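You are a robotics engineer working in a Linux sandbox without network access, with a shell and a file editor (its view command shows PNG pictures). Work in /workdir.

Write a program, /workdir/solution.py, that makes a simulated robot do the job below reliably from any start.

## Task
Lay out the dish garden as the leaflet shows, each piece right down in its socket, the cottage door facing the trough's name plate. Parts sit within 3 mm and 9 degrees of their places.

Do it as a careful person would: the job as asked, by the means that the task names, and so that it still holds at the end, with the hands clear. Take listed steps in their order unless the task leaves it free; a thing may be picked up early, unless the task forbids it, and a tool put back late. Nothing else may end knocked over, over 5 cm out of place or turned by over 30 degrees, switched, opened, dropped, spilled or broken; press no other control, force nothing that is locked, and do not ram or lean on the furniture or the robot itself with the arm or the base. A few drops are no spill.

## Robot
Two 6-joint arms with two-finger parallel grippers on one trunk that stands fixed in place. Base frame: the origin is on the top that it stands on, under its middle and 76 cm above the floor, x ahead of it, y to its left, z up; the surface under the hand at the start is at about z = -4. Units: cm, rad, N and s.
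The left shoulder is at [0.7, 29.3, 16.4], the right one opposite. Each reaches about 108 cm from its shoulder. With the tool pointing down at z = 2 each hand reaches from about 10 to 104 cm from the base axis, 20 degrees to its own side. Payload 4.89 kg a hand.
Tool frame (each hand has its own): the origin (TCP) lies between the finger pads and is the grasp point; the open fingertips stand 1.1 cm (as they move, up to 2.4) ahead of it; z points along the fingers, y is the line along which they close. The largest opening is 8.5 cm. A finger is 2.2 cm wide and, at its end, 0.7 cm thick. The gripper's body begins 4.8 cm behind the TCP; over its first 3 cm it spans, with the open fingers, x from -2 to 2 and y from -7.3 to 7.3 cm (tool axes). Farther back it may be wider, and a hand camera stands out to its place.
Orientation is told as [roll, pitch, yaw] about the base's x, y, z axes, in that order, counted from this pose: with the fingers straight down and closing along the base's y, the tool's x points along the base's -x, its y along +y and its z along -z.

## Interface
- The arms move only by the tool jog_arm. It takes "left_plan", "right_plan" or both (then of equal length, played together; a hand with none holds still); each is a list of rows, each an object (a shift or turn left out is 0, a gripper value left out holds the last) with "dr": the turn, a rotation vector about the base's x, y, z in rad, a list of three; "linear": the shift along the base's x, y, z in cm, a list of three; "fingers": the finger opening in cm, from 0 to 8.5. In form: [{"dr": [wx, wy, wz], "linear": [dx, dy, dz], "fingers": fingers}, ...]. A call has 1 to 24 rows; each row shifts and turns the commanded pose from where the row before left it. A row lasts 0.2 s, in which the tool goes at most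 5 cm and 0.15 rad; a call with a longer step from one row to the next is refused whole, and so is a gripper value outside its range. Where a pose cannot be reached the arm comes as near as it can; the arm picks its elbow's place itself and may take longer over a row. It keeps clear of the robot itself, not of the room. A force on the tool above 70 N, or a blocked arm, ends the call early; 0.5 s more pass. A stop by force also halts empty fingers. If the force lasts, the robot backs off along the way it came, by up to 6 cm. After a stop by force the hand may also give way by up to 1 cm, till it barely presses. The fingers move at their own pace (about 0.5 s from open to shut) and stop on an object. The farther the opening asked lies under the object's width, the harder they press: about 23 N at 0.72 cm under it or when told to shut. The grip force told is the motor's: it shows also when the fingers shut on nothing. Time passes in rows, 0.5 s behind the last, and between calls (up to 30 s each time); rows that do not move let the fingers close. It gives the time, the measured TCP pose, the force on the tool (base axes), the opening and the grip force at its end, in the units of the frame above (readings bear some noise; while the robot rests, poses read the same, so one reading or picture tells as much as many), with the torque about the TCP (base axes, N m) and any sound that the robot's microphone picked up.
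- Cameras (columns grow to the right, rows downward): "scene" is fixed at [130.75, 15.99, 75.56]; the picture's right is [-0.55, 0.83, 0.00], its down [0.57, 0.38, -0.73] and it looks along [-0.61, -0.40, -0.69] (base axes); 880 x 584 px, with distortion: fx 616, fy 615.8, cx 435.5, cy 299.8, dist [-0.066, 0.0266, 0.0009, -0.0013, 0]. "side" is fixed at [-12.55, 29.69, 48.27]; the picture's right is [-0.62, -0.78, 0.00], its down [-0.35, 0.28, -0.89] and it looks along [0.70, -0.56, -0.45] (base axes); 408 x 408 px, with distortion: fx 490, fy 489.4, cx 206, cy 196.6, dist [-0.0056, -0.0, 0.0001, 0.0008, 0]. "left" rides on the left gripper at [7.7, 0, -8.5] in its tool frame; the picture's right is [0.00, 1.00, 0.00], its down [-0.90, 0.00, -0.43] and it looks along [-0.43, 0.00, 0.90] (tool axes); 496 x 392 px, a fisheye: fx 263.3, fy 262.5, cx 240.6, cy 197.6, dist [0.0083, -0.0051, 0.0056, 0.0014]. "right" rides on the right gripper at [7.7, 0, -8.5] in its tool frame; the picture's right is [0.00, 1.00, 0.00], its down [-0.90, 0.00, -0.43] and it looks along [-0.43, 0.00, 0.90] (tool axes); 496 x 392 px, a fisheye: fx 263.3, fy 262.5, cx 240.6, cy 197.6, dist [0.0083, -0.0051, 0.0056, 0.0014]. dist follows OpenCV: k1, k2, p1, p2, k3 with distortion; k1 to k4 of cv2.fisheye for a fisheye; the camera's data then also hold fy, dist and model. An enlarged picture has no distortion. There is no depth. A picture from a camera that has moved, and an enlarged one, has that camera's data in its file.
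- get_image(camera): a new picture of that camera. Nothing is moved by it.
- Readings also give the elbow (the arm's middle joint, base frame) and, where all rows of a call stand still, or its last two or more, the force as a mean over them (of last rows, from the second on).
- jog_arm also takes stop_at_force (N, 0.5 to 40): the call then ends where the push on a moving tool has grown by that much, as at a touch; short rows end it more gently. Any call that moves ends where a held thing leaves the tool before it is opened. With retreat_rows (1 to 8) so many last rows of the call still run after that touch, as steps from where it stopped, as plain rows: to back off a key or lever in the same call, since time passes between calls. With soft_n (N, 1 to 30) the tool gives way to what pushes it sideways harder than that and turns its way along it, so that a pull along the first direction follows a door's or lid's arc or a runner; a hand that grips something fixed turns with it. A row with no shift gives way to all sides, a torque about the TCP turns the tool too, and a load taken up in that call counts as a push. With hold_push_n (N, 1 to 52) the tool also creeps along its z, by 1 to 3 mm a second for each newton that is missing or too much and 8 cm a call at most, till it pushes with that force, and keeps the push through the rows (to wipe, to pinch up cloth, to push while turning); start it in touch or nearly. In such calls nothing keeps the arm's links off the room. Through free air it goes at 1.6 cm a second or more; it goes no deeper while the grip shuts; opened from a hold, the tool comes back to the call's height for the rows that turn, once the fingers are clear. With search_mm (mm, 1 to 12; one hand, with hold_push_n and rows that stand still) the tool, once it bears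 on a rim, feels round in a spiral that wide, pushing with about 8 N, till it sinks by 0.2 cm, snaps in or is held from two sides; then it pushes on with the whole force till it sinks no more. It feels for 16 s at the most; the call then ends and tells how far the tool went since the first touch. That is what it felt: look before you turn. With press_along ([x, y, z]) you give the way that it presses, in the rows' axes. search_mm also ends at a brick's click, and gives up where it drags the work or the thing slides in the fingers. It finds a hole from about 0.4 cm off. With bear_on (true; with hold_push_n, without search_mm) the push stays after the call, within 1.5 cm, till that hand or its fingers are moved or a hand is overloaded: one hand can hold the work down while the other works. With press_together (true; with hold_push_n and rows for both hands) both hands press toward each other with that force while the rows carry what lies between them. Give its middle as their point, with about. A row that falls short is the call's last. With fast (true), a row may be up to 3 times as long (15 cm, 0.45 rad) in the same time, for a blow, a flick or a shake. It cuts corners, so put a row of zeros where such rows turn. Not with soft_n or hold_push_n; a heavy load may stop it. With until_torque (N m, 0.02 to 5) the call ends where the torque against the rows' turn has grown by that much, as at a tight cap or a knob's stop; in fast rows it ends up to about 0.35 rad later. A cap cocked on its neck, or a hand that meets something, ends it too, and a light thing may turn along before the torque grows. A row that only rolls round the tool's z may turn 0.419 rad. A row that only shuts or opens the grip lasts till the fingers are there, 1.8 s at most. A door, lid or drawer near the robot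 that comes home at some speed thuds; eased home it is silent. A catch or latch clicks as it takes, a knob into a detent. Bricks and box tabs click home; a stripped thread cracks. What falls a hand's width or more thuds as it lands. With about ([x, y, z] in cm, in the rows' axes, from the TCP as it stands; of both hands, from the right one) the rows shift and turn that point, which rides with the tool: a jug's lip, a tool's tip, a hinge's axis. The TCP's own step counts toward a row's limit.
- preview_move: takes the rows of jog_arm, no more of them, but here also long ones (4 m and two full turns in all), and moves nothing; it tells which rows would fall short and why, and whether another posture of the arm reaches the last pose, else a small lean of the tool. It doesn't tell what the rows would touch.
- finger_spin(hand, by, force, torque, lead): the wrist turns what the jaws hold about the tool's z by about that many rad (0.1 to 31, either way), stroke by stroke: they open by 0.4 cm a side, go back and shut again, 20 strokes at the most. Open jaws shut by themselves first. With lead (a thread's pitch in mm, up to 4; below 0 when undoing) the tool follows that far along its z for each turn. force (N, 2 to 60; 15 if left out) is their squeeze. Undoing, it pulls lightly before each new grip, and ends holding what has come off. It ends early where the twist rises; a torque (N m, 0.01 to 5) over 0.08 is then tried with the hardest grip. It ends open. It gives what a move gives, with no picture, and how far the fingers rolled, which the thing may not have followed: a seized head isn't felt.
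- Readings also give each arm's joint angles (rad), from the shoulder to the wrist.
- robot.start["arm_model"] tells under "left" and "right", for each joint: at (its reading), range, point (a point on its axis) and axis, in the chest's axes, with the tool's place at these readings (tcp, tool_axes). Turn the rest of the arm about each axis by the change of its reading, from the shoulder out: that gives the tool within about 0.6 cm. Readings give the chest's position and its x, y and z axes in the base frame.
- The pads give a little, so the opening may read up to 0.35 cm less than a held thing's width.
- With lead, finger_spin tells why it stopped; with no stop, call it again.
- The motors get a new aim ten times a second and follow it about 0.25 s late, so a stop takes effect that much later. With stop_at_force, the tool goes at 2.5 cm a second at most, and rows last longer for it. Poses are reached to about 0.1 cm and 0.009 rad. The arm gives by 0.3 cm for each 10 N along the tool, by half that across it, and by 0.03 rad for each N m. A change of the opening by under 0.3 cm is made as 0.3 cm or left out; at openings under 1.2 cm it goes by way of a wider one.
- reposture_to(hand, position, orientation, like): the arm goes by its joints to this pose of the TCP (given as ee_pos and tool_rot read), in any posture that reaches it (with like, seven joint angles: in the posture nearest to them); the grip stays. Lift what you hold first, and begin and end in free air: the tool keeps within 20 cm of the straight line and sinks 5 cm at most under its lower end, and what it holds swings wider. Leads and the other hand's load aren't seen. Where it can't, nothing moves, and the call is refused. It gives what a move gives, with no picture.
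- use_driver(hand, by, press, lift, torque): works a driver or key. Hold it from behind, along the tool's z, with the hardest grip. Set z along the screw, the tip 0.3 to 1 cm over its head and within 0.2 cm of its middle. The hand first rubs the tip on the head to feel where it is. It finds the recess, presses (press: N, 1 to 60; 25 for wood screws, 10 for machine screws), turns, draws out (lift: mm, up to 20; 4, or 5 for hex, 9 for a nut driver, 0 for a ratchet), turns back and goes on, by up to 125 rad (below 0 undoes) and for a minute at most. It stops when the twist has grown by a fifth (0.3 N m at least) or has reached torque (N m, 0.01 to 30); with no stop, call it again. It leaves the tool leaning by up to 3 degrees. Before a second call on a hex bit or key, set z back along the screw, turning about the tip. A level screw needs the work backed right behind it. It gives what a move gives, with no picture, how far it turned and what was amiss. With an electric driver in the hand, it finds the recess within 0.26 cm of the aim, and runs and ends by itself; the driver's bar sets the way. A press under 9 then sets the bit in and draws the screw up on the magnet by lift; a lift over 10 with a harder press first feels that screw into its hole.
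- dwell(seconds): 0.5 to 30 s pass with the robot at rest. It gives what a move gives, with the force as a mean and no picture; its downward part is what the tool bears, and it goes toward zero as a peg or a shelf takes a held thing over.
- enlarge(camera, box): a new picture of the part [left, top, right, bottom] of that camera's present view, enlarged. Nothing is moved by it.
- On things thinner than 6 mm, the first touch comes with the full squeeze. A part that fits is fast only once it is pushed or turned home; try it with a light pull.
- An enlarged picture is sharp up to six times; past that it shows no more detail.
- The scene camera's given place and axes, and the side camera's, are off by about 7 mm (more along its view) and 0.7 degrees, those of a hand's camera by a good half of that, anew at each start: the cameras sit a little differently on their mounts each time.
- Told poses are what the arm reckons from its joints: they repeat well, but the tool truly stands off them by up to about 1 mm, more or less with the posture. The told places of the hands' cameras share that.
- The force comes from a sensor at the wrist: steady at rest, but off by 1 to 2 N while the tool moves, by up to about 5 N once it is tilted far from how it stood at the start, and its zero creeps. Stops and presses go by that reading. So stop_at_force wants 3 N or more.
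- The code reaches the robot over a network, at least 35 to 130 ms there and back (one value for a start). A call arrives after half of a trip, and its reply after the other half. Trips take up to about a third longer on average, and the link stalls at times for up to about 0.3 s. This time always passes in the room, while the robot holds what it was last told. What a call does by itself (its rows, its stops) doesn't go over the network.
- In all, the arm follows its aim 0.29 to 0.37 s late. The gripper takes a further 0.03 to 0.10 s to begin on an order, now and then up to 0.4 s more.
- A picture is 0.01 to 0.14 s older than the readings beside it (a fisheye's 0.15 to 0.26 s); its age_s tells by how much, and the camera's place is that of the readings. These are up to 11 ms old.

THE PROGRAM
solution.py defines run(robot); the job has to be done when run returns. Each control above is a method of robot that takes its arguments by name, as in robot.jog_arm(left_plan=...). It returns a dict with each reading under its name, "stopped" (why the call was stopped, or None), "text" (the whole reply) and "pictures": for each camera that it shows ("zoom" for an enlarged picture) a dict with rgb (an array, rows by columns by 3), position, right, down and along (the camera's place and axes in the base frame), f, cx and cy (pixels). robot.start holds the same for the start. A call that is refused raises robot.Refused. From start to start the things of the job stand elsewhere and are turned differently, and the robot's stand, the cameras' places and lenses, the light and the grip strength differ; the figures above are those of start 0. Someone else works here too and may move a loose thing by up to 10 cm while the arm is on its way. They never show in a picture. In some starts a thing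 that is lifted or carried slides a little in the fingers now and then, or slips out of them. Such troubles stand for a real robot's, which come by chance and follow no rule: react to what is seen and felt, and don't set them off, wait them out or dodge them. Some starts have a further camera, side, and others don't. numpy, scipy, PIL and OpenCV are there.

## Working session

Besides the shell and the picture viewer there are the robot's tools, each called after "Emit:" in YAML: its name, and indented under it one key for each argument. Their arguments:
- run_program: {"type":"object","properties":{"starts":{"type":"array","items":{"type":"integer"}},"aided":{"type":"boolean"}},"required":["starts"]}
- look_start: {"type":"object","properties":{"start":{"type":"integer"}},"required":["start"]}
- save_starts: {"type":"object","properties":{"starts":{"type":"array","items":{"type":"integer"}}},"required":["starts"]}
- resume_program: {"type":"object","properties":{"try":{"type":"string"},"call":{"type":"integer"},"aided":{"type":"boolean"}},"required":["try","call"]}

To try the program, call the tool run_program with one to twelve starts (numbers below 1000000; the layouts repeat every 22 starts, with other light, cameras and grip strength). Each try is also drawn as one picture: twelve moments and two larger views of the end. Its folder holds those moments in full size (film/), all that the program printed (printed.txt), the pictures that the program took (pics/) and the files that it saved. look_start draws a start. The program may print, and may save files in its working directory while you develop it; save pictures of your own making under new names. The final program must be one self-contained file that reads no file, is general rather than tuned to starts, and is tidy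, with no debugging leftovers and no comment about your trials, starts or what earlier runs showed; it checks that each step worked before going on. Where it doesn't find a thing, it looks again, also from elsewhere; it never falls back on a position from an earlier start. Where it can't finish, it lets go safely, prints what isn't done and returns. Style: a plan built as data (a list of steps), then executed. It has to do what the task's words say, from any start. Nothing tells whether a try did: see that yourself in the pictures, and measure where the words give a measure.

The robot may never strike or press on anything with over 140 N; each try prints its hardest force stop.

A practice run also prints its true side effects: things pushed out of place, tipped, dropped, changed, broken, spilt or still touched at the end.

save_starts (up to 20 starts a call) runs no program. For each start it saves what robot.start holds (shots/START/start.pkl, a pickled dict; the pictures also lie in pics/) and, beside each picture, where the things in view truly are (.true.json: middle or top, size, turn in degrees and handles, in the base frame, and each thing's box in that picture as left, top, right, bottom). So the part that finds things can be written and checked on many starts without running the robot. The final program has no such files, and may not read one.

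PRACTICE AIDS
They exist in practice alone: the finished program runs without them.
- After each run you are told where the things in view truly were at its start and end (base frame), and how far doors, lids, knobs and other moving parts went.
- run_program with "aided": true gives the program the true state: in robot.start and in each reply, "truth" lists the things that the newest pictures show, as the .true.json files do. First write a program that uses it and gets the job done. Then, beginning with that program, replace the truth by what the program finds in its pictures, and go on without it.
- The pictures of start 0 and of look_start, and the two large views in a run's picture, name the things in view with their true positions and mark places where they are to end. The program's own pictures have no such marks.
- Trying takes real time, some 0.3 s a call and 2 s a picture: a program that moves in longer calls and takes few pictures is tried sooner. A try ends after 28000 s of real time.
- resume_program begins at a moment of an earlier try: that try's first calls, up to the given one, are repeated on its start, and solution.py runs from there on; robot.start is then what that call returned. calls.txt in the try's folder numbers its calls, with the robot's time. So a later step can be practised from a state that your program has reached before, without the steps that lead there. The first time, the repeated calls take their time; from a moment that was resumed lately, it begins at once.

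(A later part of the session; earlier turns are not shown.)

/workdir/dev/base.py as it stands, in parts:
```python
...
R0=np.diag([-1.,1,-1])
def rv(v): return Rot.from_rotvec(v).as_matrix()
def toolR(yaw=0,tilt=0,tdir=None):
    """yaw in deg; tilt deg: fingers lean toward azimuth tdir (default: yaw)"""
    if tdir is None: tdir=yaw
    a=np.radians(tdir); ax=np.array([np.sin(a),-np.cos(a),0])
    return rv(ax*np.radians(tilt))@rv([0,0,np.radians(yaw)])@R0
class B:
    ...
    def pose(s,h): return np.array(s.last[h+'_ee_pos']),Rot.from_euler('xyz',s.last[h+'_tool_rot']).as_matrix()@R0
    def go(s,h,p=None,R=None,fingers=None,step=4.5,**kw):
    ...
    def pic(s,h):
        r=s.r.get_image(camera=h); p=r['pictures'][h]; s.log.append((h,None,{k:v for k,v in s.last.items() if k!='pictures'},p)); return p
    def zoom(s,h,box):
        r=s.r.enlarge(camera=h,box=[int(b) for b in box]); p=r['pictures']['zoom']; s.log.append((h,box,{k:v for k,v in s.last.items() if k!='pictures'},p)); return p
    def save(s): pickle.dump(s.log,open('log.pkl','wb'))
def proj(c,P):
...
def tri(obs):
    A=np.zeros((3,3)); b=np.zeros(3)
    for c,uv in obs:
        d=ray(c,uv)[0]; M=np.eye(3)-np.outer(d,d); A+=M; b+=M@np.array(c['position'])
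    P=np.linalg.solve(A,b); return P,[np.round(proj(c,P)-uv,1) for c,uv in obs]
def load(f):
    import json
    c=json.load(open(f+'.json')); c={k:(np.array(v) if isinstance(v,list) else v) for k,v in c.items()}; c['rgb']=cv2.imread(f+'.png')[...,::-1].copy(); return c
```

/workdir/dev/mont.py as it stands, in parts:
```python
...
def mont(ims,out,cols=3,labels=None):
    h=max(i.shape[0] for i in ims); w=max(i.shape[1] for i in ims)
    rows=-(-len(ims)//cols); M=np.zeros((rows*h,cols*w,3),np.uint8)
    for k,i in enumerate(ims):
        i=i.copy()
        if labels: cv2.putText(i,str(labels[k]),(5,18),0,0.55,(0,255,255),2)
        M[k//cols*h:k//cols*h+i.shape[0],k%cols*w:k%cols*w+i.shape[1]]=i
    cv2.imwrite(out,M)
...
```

View /workdir/v/a.png

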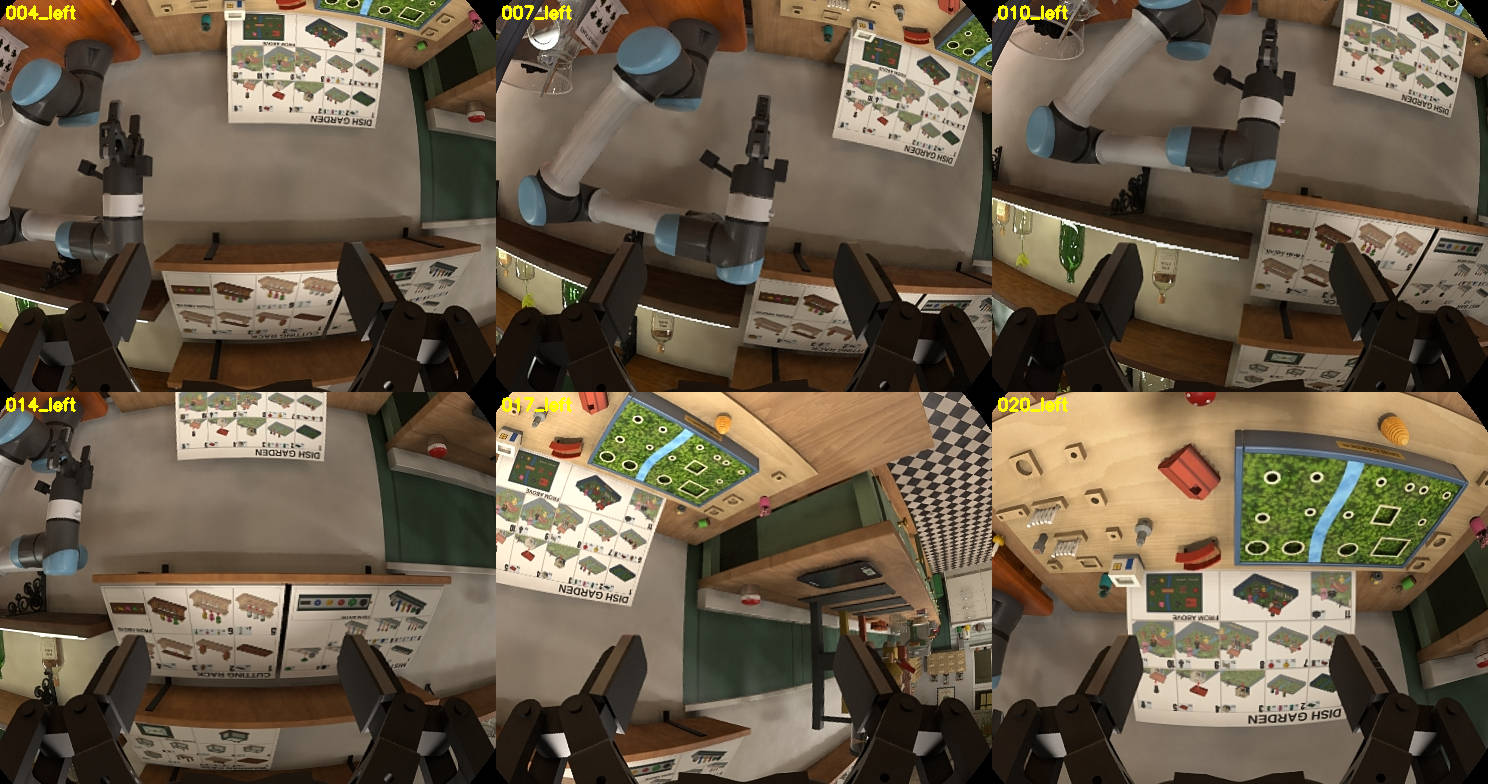

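View /workdir/v/b.png

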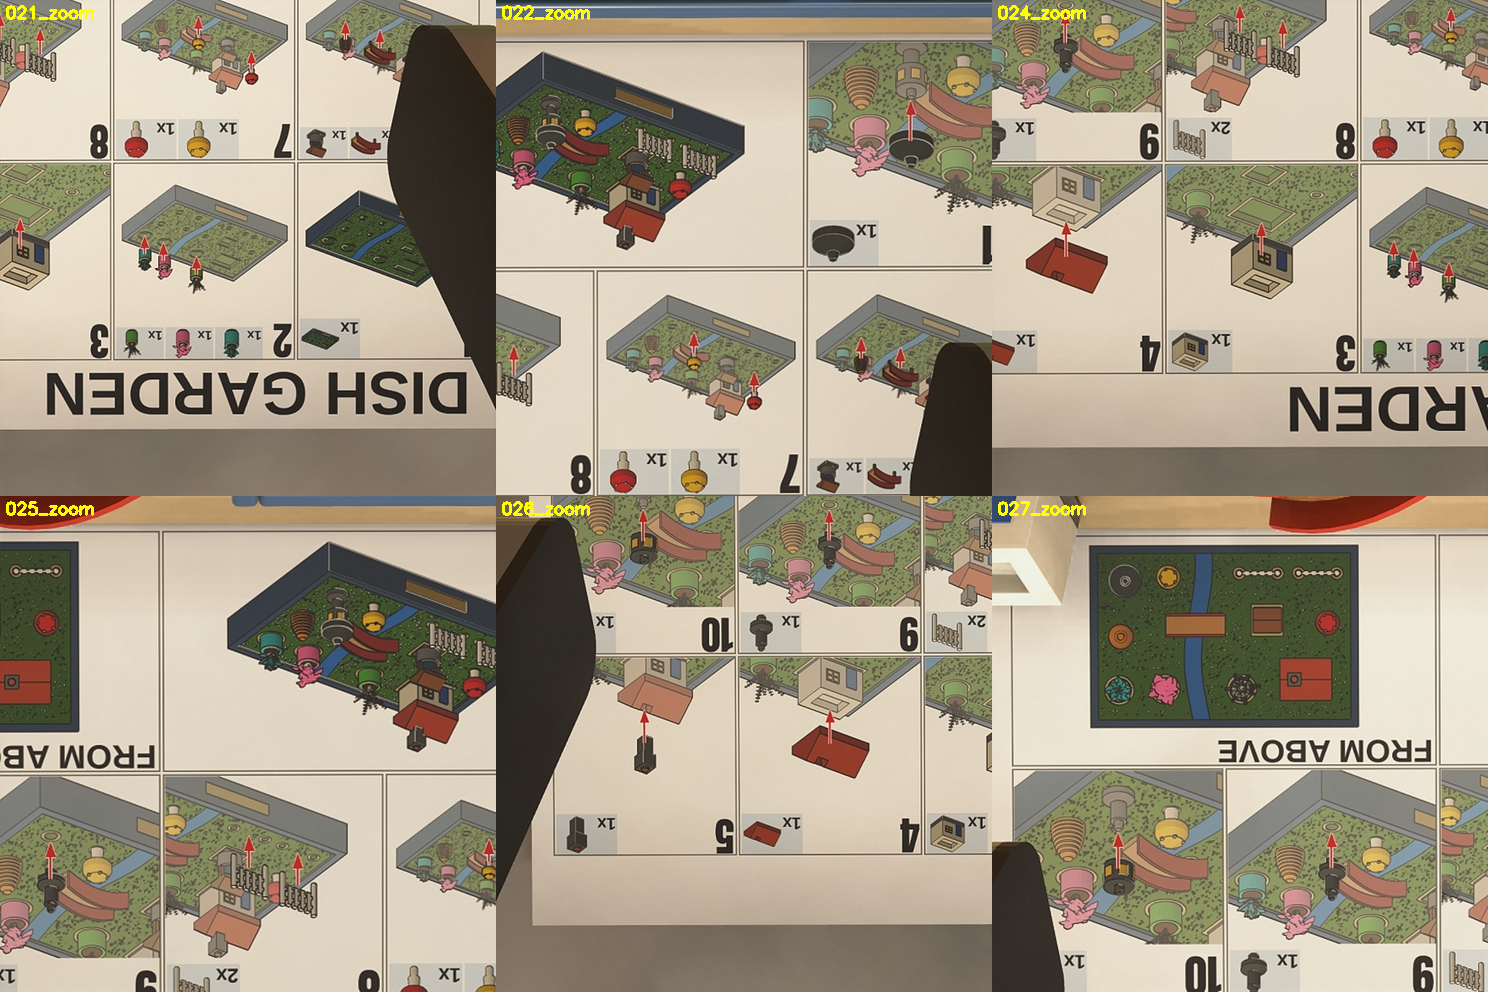

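```bash
cd /workdir; python3 -c "
import cv2,numpy as np
f=lambda n:cv2.imread(f'runs/004_start0/pics/{n}_zoom.png')
a=cv2.resize(f('027')[30:290,60:400][::-1,::-1],None,fx=3,fy=3,interpolation=cv2.INTER_CUBIC)
b=cv2.resize(f('022')[40:270,0:260][::-1,::-1],None,fx=3,fy=3,interpolation=cv2.INTER_CUBIC)
import sys; sys.path.insert(0,'dev'); from mont import mont
mont([a,b],'v/a.png',2)
mont([cv2.resize(cv2.imread(f'runs/004_start0/pics/{n}_left.png'),None,fx=2,fy=2,interpolation=cv2.INTER_CUBIC) for n in ('004','007','010','014')],'v/b.png',2)
"
```

```text
(no output)
```

View /workdir/v/a.png

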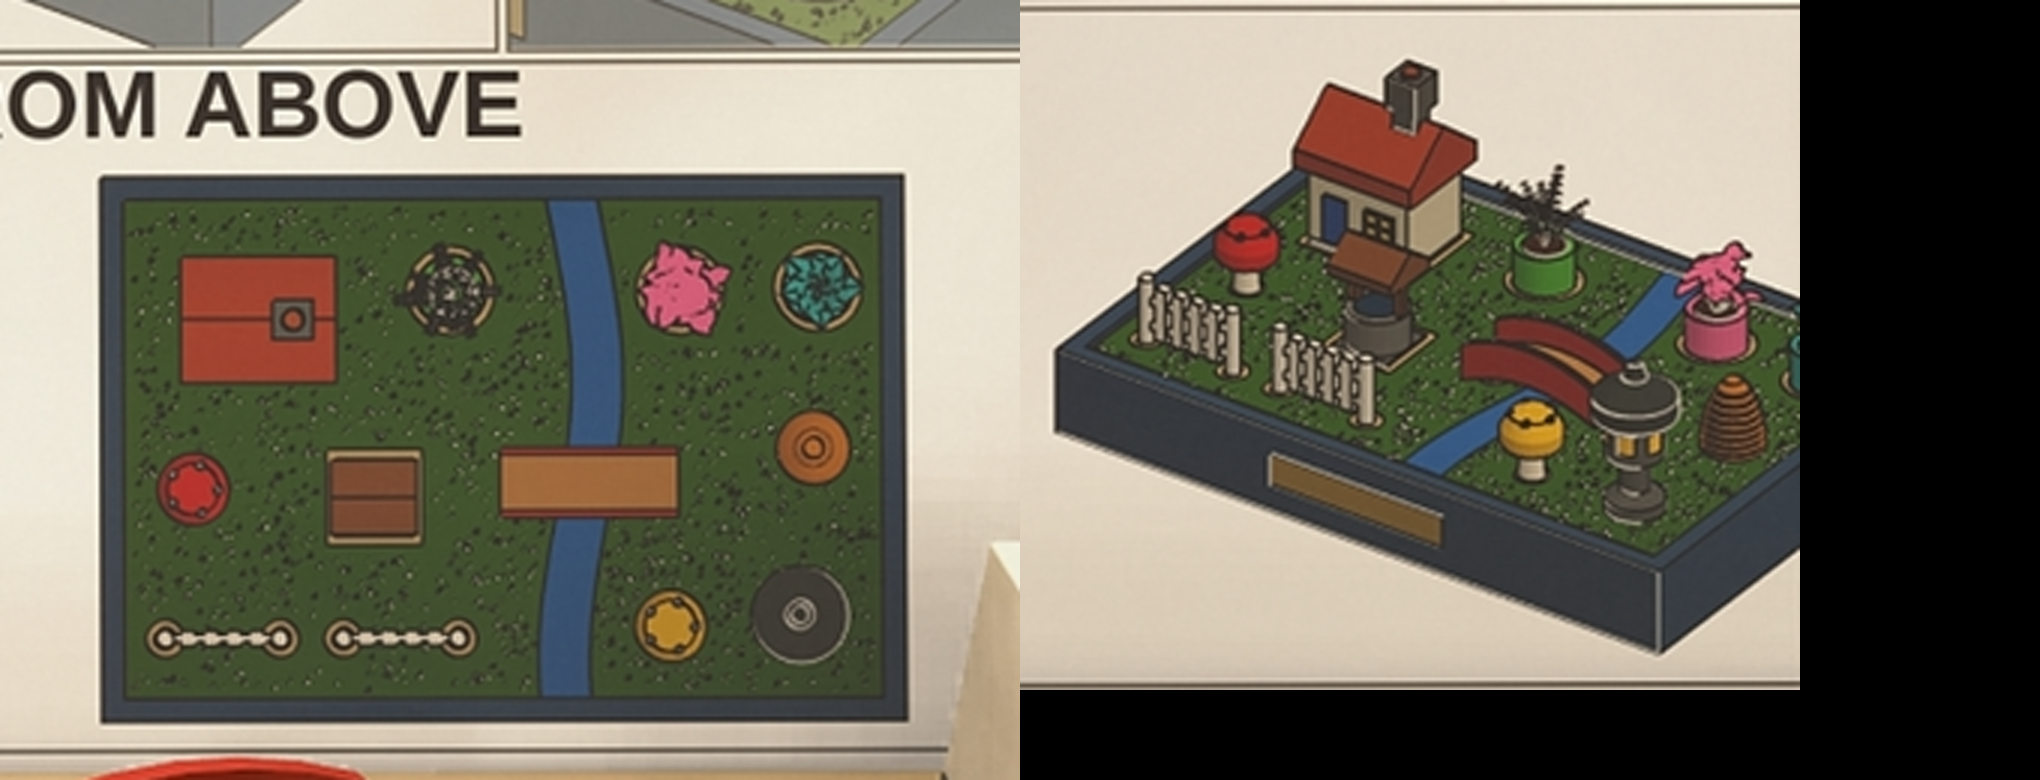

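View /workdir/v/b.png

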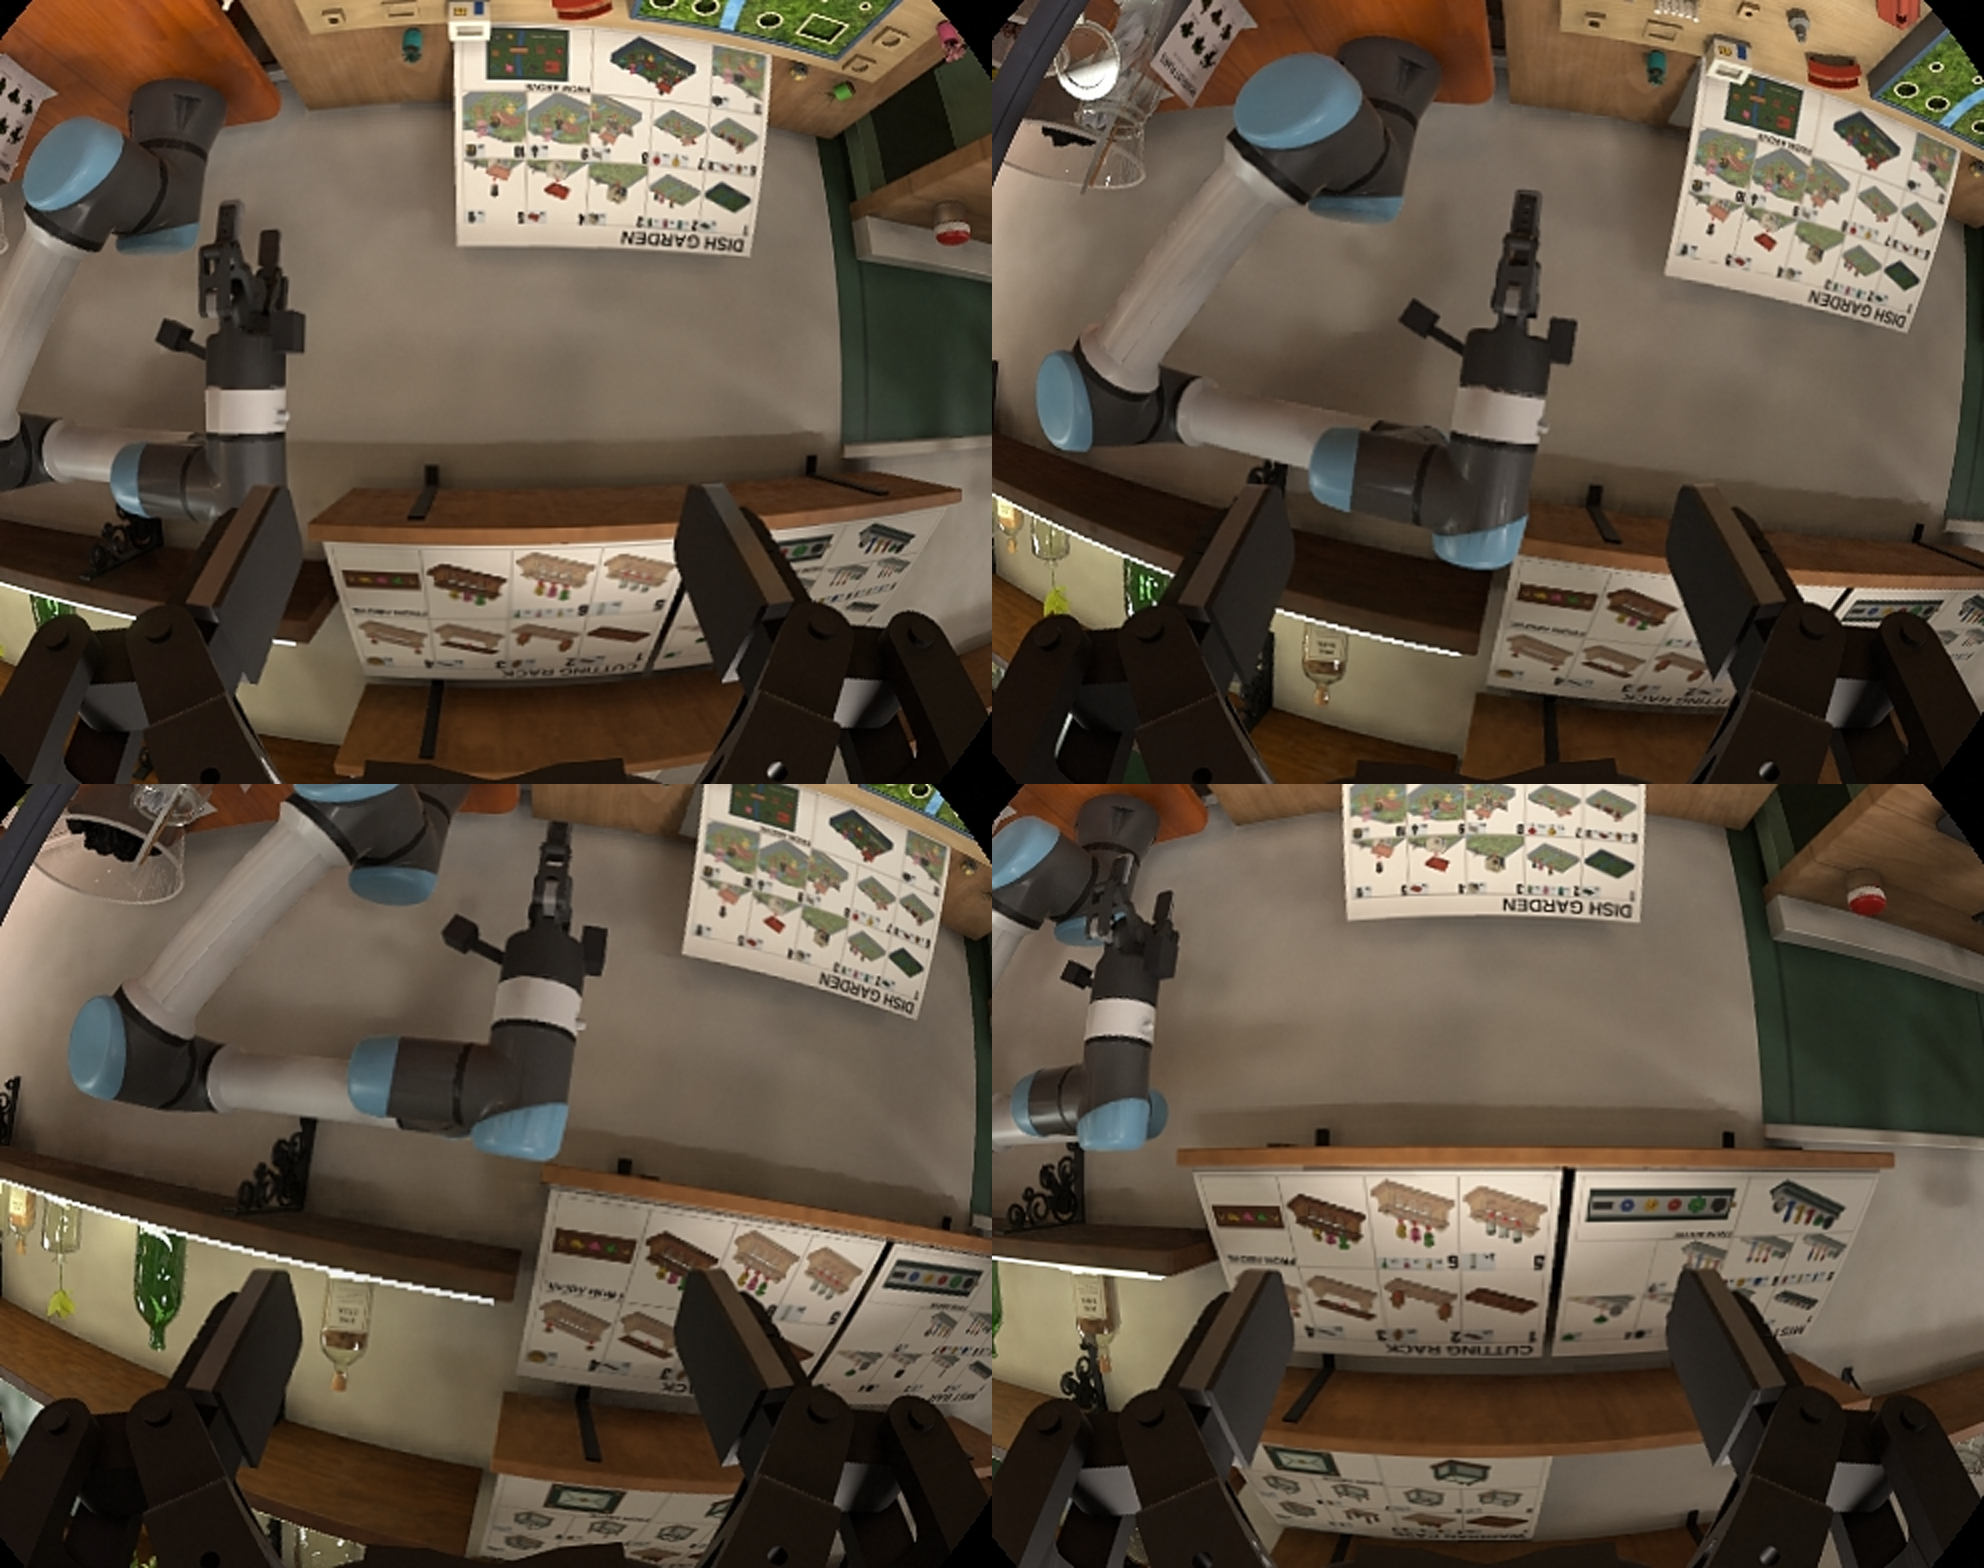

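```bash
cd /workdir; cat > dev/t1.py <<'EOF'
import sys; sys.path.insert(0,'dev'); from base import *
C={n:load(f'runs/004_start0/pics/{n}_left') for n in('004','007','010','014','017','020')}
def T(name,**k):
    P,e=tri([(C[n[1:]],(np.array(uv,float)+.5)/2-.5) for n,uv in k.items()]); print(name,np.round(P,1),[list(x) for x in e])
T('light FL bottom',c004=(310,523),c010=(545,384),c014=(186,366))
T('light FL top',c004=(312,540),c010=(543,399),c014=(186,381))
T('light FR bot',c004=(961,487),c014=(900,369))
T('light BL bot',c004=(354,489),c014=(228+0,360))
T('dark FR bot',c004=(312,627),c007=(488,637),c010=(521,493),c014=(191,473))
T('dark FR top',c004=(309,644),c007=(485,655),c010=(517,517),c014=(188,492))
T('dark BR bot',c004=(335,603),c010=(521,465),c014=(228,455))
T('bracket front',c004=(82,578),c010=(237,422),c014=(12,440))
T('bracket bottom',c010=(310,335),c014=(85,360))
T('bracket wall top',c004=(162,545),c010=(305,425),c014=(90,438))
T('lbracket bottom',c004=(432,466),c010=(625,376),c014=(331,346),c007=(603,486))
T('leaflet TL',c004=(751,256),c010=(918,234),c014=(648,137),c007=(918,331))
T('leaflet TR',c004=(456,246),c010=(682,170),c014=(355,136),c007=(672,275))
T('table BR',c004=(310,110),c007=(521,100),c014=(245,40))
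T('table BL',c004=(828,138),c014=(745,44))
T('orange corner',c004=(278,116),c007=(498,100),c014=(215,45))
T('counter back',c004=(852,204),c014=(772,112))
T('cam of right',c004=(175,335),c007=(428,318),c010=(461,150),c014=(85,189))
T('block of right',c004=(291,332),c007=(570,341),c010=(594,166))
EOF
python3 dev/t1.py; python3 -c "
import cv2
cv2.imwrite('v/a.png',cv2.resize(cv2.imread('runs/004_start0/pics/017_left.png'),None,fx=2,fy=2,interpolation=cv2.INTER_CUBIC))"
```

```text
light FL bottom [ 31.1 -35.   56.1] [[np.float64(-0.4), np.float64(0.6)], [np.float64(0.1), np.float64(-1.3)], [np.float64(0.5), np.float64(0.6)]]
light FL top [ 31.2 -34.8  57.8] [[np.float64(-0.7), np.float64(-0.1)], [np.float64(0.5), np.float64(-0.5)], [np.float64(0.4), np.float64(0.6)]]
light FR bot [120.  -35.6  55.7] [[np.float64(-0.4), np.float64(0.2)], [np.float64(0.4), np.float64(-0.3)]]
light BL bot [ 33.8 -42.2  54.2] [[np.float64(-3.0), np.float64(3.3)], [np.float64(3.0), np.float64(-3.0)]]
dark FR bot [ 30.3 -35.9  68.5] [[np.float64(0.7), np.float64(-1.9)], [np.float64(1.6), np.float64(0.0)], [np.float64(-1.1), np.float64(2.0)], [np.float64(-1.5), np.float64(0.0)]]
dark FR top [ 30.2 -35.2  70.6] [[np.float64(1.7), np.float64(-1.0)], [np.float64(0.8), np.float64(0.5)], [np.float64(-1.4), np.float64(0.5)], [np.float64(-1.4), np.float64(-0.0)]]
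dark BR bot [ 30.9 -43.7  67.3] [[np.float64(-0.3), np.float64(-5.9)], [np.float64(3.0), np.float64(6.3)], [np.float64(-3.4), np.float64(0.4)]]
bracket front [ -3.1 -35.1  66.1] [[np.float64(2.3), np.float64(-1.6)], [np.float64(0.0), np.float64(0.1)], [np.float64(-2.3), np.float64(1.2)]]
bracket bottom [ -5.2 -55.9  53.3] [[np.float64(0.0), np.float64(0.1)], [np.float64(-0.0), np.float64(-0.1)]]
bracket wall top [ -3.2 -55.   67. ] [[np.float64(0.0), np.float64(0.1)], [np.float64(-0.0), np.float64(-0.1)], [np.float64(0.0), np.float64(-0.0)]]
lbracket bottom [ 42.6 -56.7  52.3] [[np.float64(-0.2), np.float64(-0.5)], [np.float64(-0.3), np.float64(-0.2)], [np.float64(0.1), np.float64(0.2)], [np.float64(0.3), np.float64(0.5)]]
leaflet TL [ 89.1 -49.5  21.6] [[np.float64(-0.2), np.float64(-0.6)], [np.float64(0.2), np.float64(-0.0)], [np.float64(0.2), np.float64(-0.3)], [np.float64(-0.4), np.float64(0.8)]]
leaflet TR [ 46.5 -49.8  22. ] [[np.float64(0.3), np.float64(-0.4)], [np.float64(-0.3), np.float64(-0.3)], [np.float64(-0.1), np.float64(0.0)], [np.float64(-0.0), np.float64(0.6)]]
table BR [ 21.7 -56.   -5.3] [[np.float64(0.0), np.float64(-1.3)], [np.float64(-0.2), np.float64(1.4)], [np.float64(-0.0), np.float64(-0.1)]]
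table BL [112.5 -54.8  -4.4] [[np.float64(0.0), np.float64(-0.0)], [np.float64(-0.0), np.float64(0.0)]]
orange corner [ 18.8 -50.6  -1.3] [[np.float64(0.8), np.float64(-0.9)], [np.float64(-0.9), np.float64(1.8)], [np.float64(-0.2), np.float64(-0.9)]]
counter back [118.6 -59.    6.8] [[np.float64(-1.1), np.float64(0.9)], [np.float64(1.0), np.float64(-1.0)]]
cam of right [ 20.3 -25.9  36. ] [[np.float64(-0.0), np.float64(-0.6)], [np.float64(-0.1), np.float64(0.5)], [np.float64(0.1), np.float64(-0.3)], [np.float64(-0.0), np.float64(0.3)]]
block of right [ 32.8 -25.9  36.1] [[np.float64(-0.2), np.float64(-0.7)], [np.float64(0.0), np.float64(0.5)], [np.float64(0.1), np.float64(0.3)]]
```

View /workdir/v/c.png

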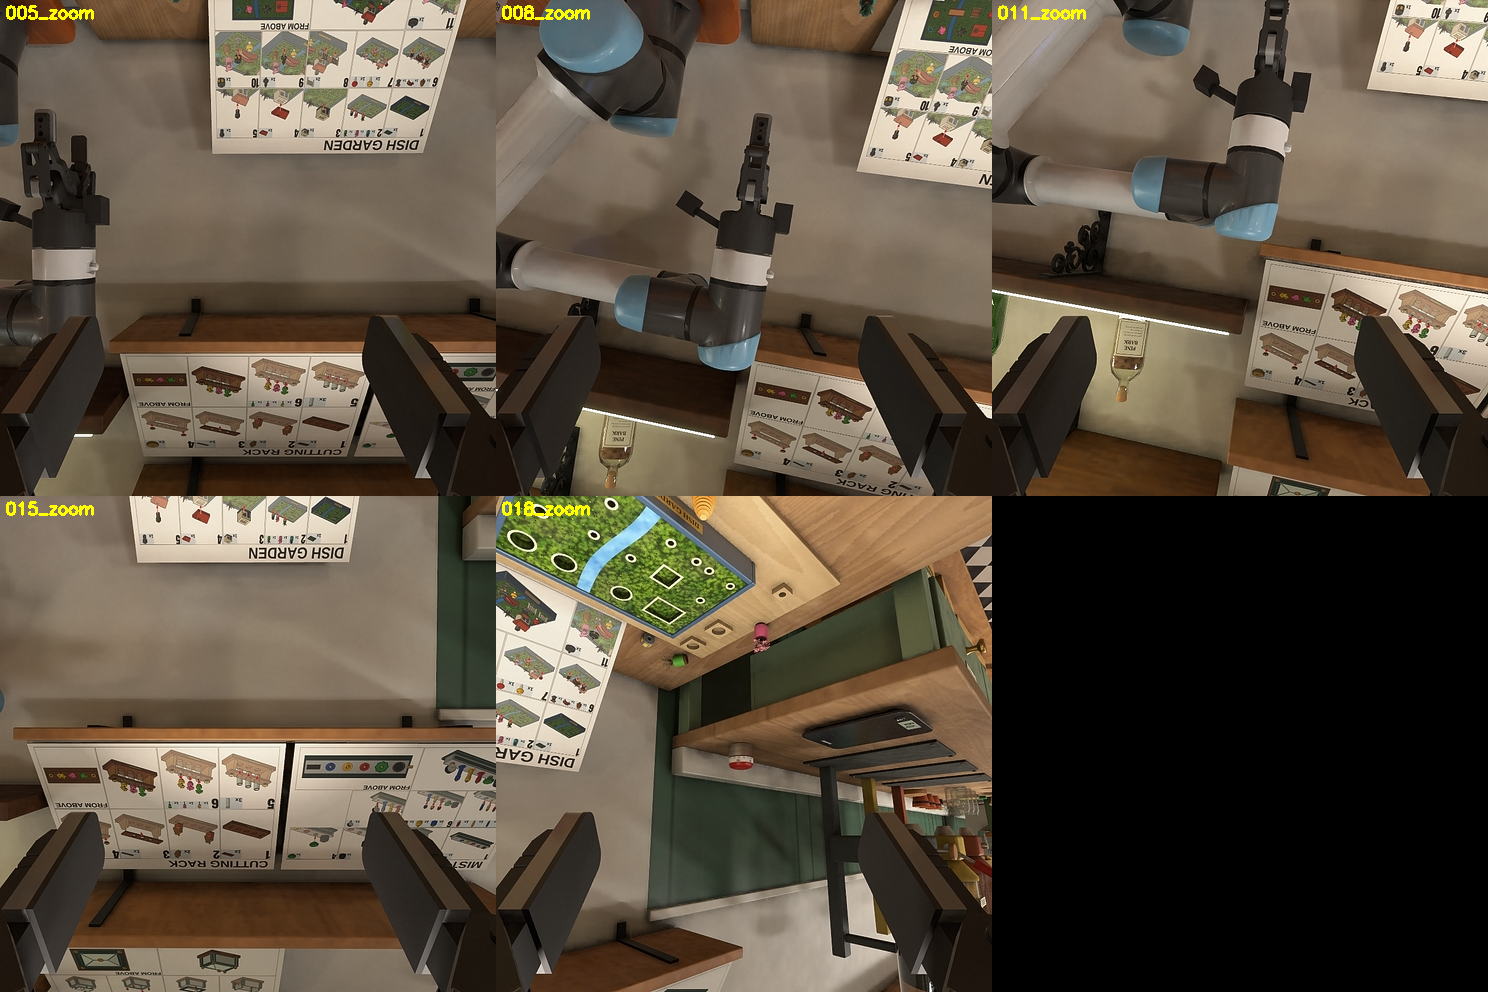

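```bash
cd /workdir; cat > dev/t2.py <<'EOF'
import sys; sys.path.insert(0,'dev'); from base import *
np.set_printoptions(precision=3,suppress=True,linewidth=150)
def fk(h,q):
    s=1 if h=='right' else -1
    q1,q2,_,q4,q5,q6,q7=q
    Rz=lambda a:rv([0,0,a]);Ry=lambda a:rv([0,a,0]);Rx=lambda a:rv([a,0,0])
    R=Rz(q1); o=np.array([6,-42,16.41])
    e=o+R@Ry(q2)@[0,0,42.5]+R@[0,.7,0]
    w1=e+R@Ry(q2+q4)@[0,0,39.2]
    w2=w1+R@[0,12.7,0]
    Rp=R@Ry(q2+q4-q5)
    w3=w2+Rp@[10,0,0]
    Rt=Rp@Rx(-(q6-np.pi/2))@Rz(-q7)
    p=w3+Rt@[0,0,-24.2]
    M=np.diag([1,s,1.])
    return M@p,M@Rt@M@R0,M@e
for i in range(0,40,4):
    d=pickle.load(open(f'shots/{i}/start.pkl','rb'))
    for h in('left','right'):
        p,R,e=fk(h,d['arm_model'][h]['at']); print(h,p-d[h+'_ee_pos'],e-d[h+'_elbow'],Rot.from_matrix(R@R0.T).as_euler('xyz')-d[h+'_tool_rot'])
for h,box,l,c in pickle.load(open('runs/004_start0/log.pkl','rb')):
    if box is None:
        p,R,e=fk(h,l[h+'_joint angles']); Rm=Rot.from_euler('xyz',l[h+'_tool_rot']).as_matrix()@R0
        print(p-l[h+'_ee_pos'],Rot.from_matrix(R@Rm.T).as_rotvec(), Rm.T@(c['position']-l[h+'_ee_pos']), Rm.T@c['along'],Rm.T@c['right'])
EOF
python3 dev/t2.py
```

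```text
left [ 0.012  0.006 -0.   ] [-0.041 -0.023 -0.008] [-0.     0.001  0.001]
right [ 0.002 -0.012  0.017] [0.043 0.044 0.028] [-0. -0. -0.]
left [-0.    -0.015  0.012] [0.044 0.041 0.022] [-0.001 -0.001  0.001]
right [-0.005 -0.006  0.016] [ 0.002  0.024 -0.026] [ 0.001 -0.001 -0.001]
left [ 0.016 -0.015  0.005] [0.064 0.006 0.046] [-0.    -0.001 -0.   ]
right [-0.001  0.003  0.021] [-0.004  0.033  0.04 ] [-0.001  0.001 -0.002]
left [ 0.009 -0.014  0.013] [ 0.024 -0.019 -0.044] [ 0.    -0.001  0.   ]
right [-0.007  0.005  0.007] [-0.036  0.029  0.061] [ 0.     0.001 -0.   ]
left [-0.01  -0.031  0.012] [-0.015 -0.046 -0.008] [-0. -0. -0.]
right [-0.024 -0.029  0.015] [-0.032  0.032  0.039] [-0.     0.    -0.001]
left [-0.01  -0.01   0.006] [-0.021  0.031 -0.01 ] [-0.  0. -0.]
right [-0.015 -0.009  0.015] [-0.047  0.023  0.012] [ 0.     0.    -0.001]
left [-0.023 -0.024  0.013] [ 0.046  0.037 -0.056] [-0.  0.  0.]
right [ 0.002 -0.01   0.01 ] [ 0.013  0.046 -0.036] [-0. -0. -0.]
left [ 0.017 -0.016  0.003] [0.022 0.003 0.076] [-0.  0.  0.]
right [-0.015  0.003  0.02 ] [ 0.03  -0.003  0.027] [0. 0. 0.]
left [ 0.005 -0.028  0.018] [-0.011 -0.032 -0.013] [-0. -0.  0.]
right [ 0.007 -0.002  0.018] [-0.018  0.03  -0.005] [-0.001  0.001 -0.001]
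left [-0.003 -0.021  0.026] [ 0.021 -0.024  0.055] [ 0.001 -0.001 -0.001]
right [-0.022 -0.004  0.018] [-0.031 -0.021  0.048] [-0. -0. -0.]
[ 0.018  0.009 -0.008] [-0.001  0.    -0.002] [ 7.724 -0.036 -8.53 ] [-0.431 -0.001  0.903] [0.    1.    0.002]
[-0.011 -0.032  0.046] [ 0.    -0.001  0.001] [ 7.682 -0.053 -8.501] [-0.429 -0.     0.903] [0.001 1.    0.   ]
[0.032 0.015 0.031] [-0. -0.  0.] [ 7.694 -0.03  -8.53 ] [-0.431 -0.001  0.902] [0.    1.    0.002]
[-0.044  0.003 -0.013] [0.001 0.001 0.001] [ 7.661 -0.098 -8.574] [-0.43   0.002  0.903] [ 0.     1.    -0.002]
[-0.008  0.014 -0.003] [-0.001 -0.001  0.001] [ 7.736 -0.045 -8.528] [-0.431  0.004  0.902] [ 0.003  1.    -0.003]
[ 0.018  0.001 -0.015] [0.001 0.    0.001] [ 7.719 -0.081 -8.52 ] [-0.43   0.001  0.903] [ 0.002  1.    -0.001]
```

```bash
cd /workdir; cat dev/base.py > solution.py; cat >> solution.py <<'EOF'
def run(robot):
    b=B(robot)
    def Z(P,h):
        c=b.cam; u,v=proj(c,P); b.zoom('left',[u-h,v-h,u+h,v+h])
    def look(p,R):
        b.go('left',p,R); b.last=robot.dwell(seconds=0.5); b.cam=b.pic('left')
    p,_=b.pose('right')
    b.go('left',[50,10,40],toolR(-90,0))
    look([p[0],2,p[2]+8],toolR(-90,65,-90)); Z(p+[0,0,7],90)
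    b.go('right',None,toolR(90),fingers=8.5); robot.dwell(seconds=.5); Z(p+[0,0,7],90)
    b.go('right',None,None,fingers=2.6); b.last=robot.dwell(seconds=1); Z(p+[0,0,7],90);Z(p+[0,0,2],45)
    b.go('right',None,toolR(0)); b.last=robot.dwell(seconds=.5); Z(p+[0,0,7],90);Z(p+[0,0,2],45)
    b.go('right',None,toolR(-90),fingers=5); b.last=robot.dwell(seconds=1); Z(p+[0,0,7],90)
    for q,R in(([30,-2,72],toolR(-90,60,-110)),([60,-10,60],toolR(-130,65)),([55,-5,42],toolR(-110,75))):
        look(q,R); Z([-5,-45,60],60); Z([29,-37,57],45)
    b.save()
EOF
```

```text
(no output)
```

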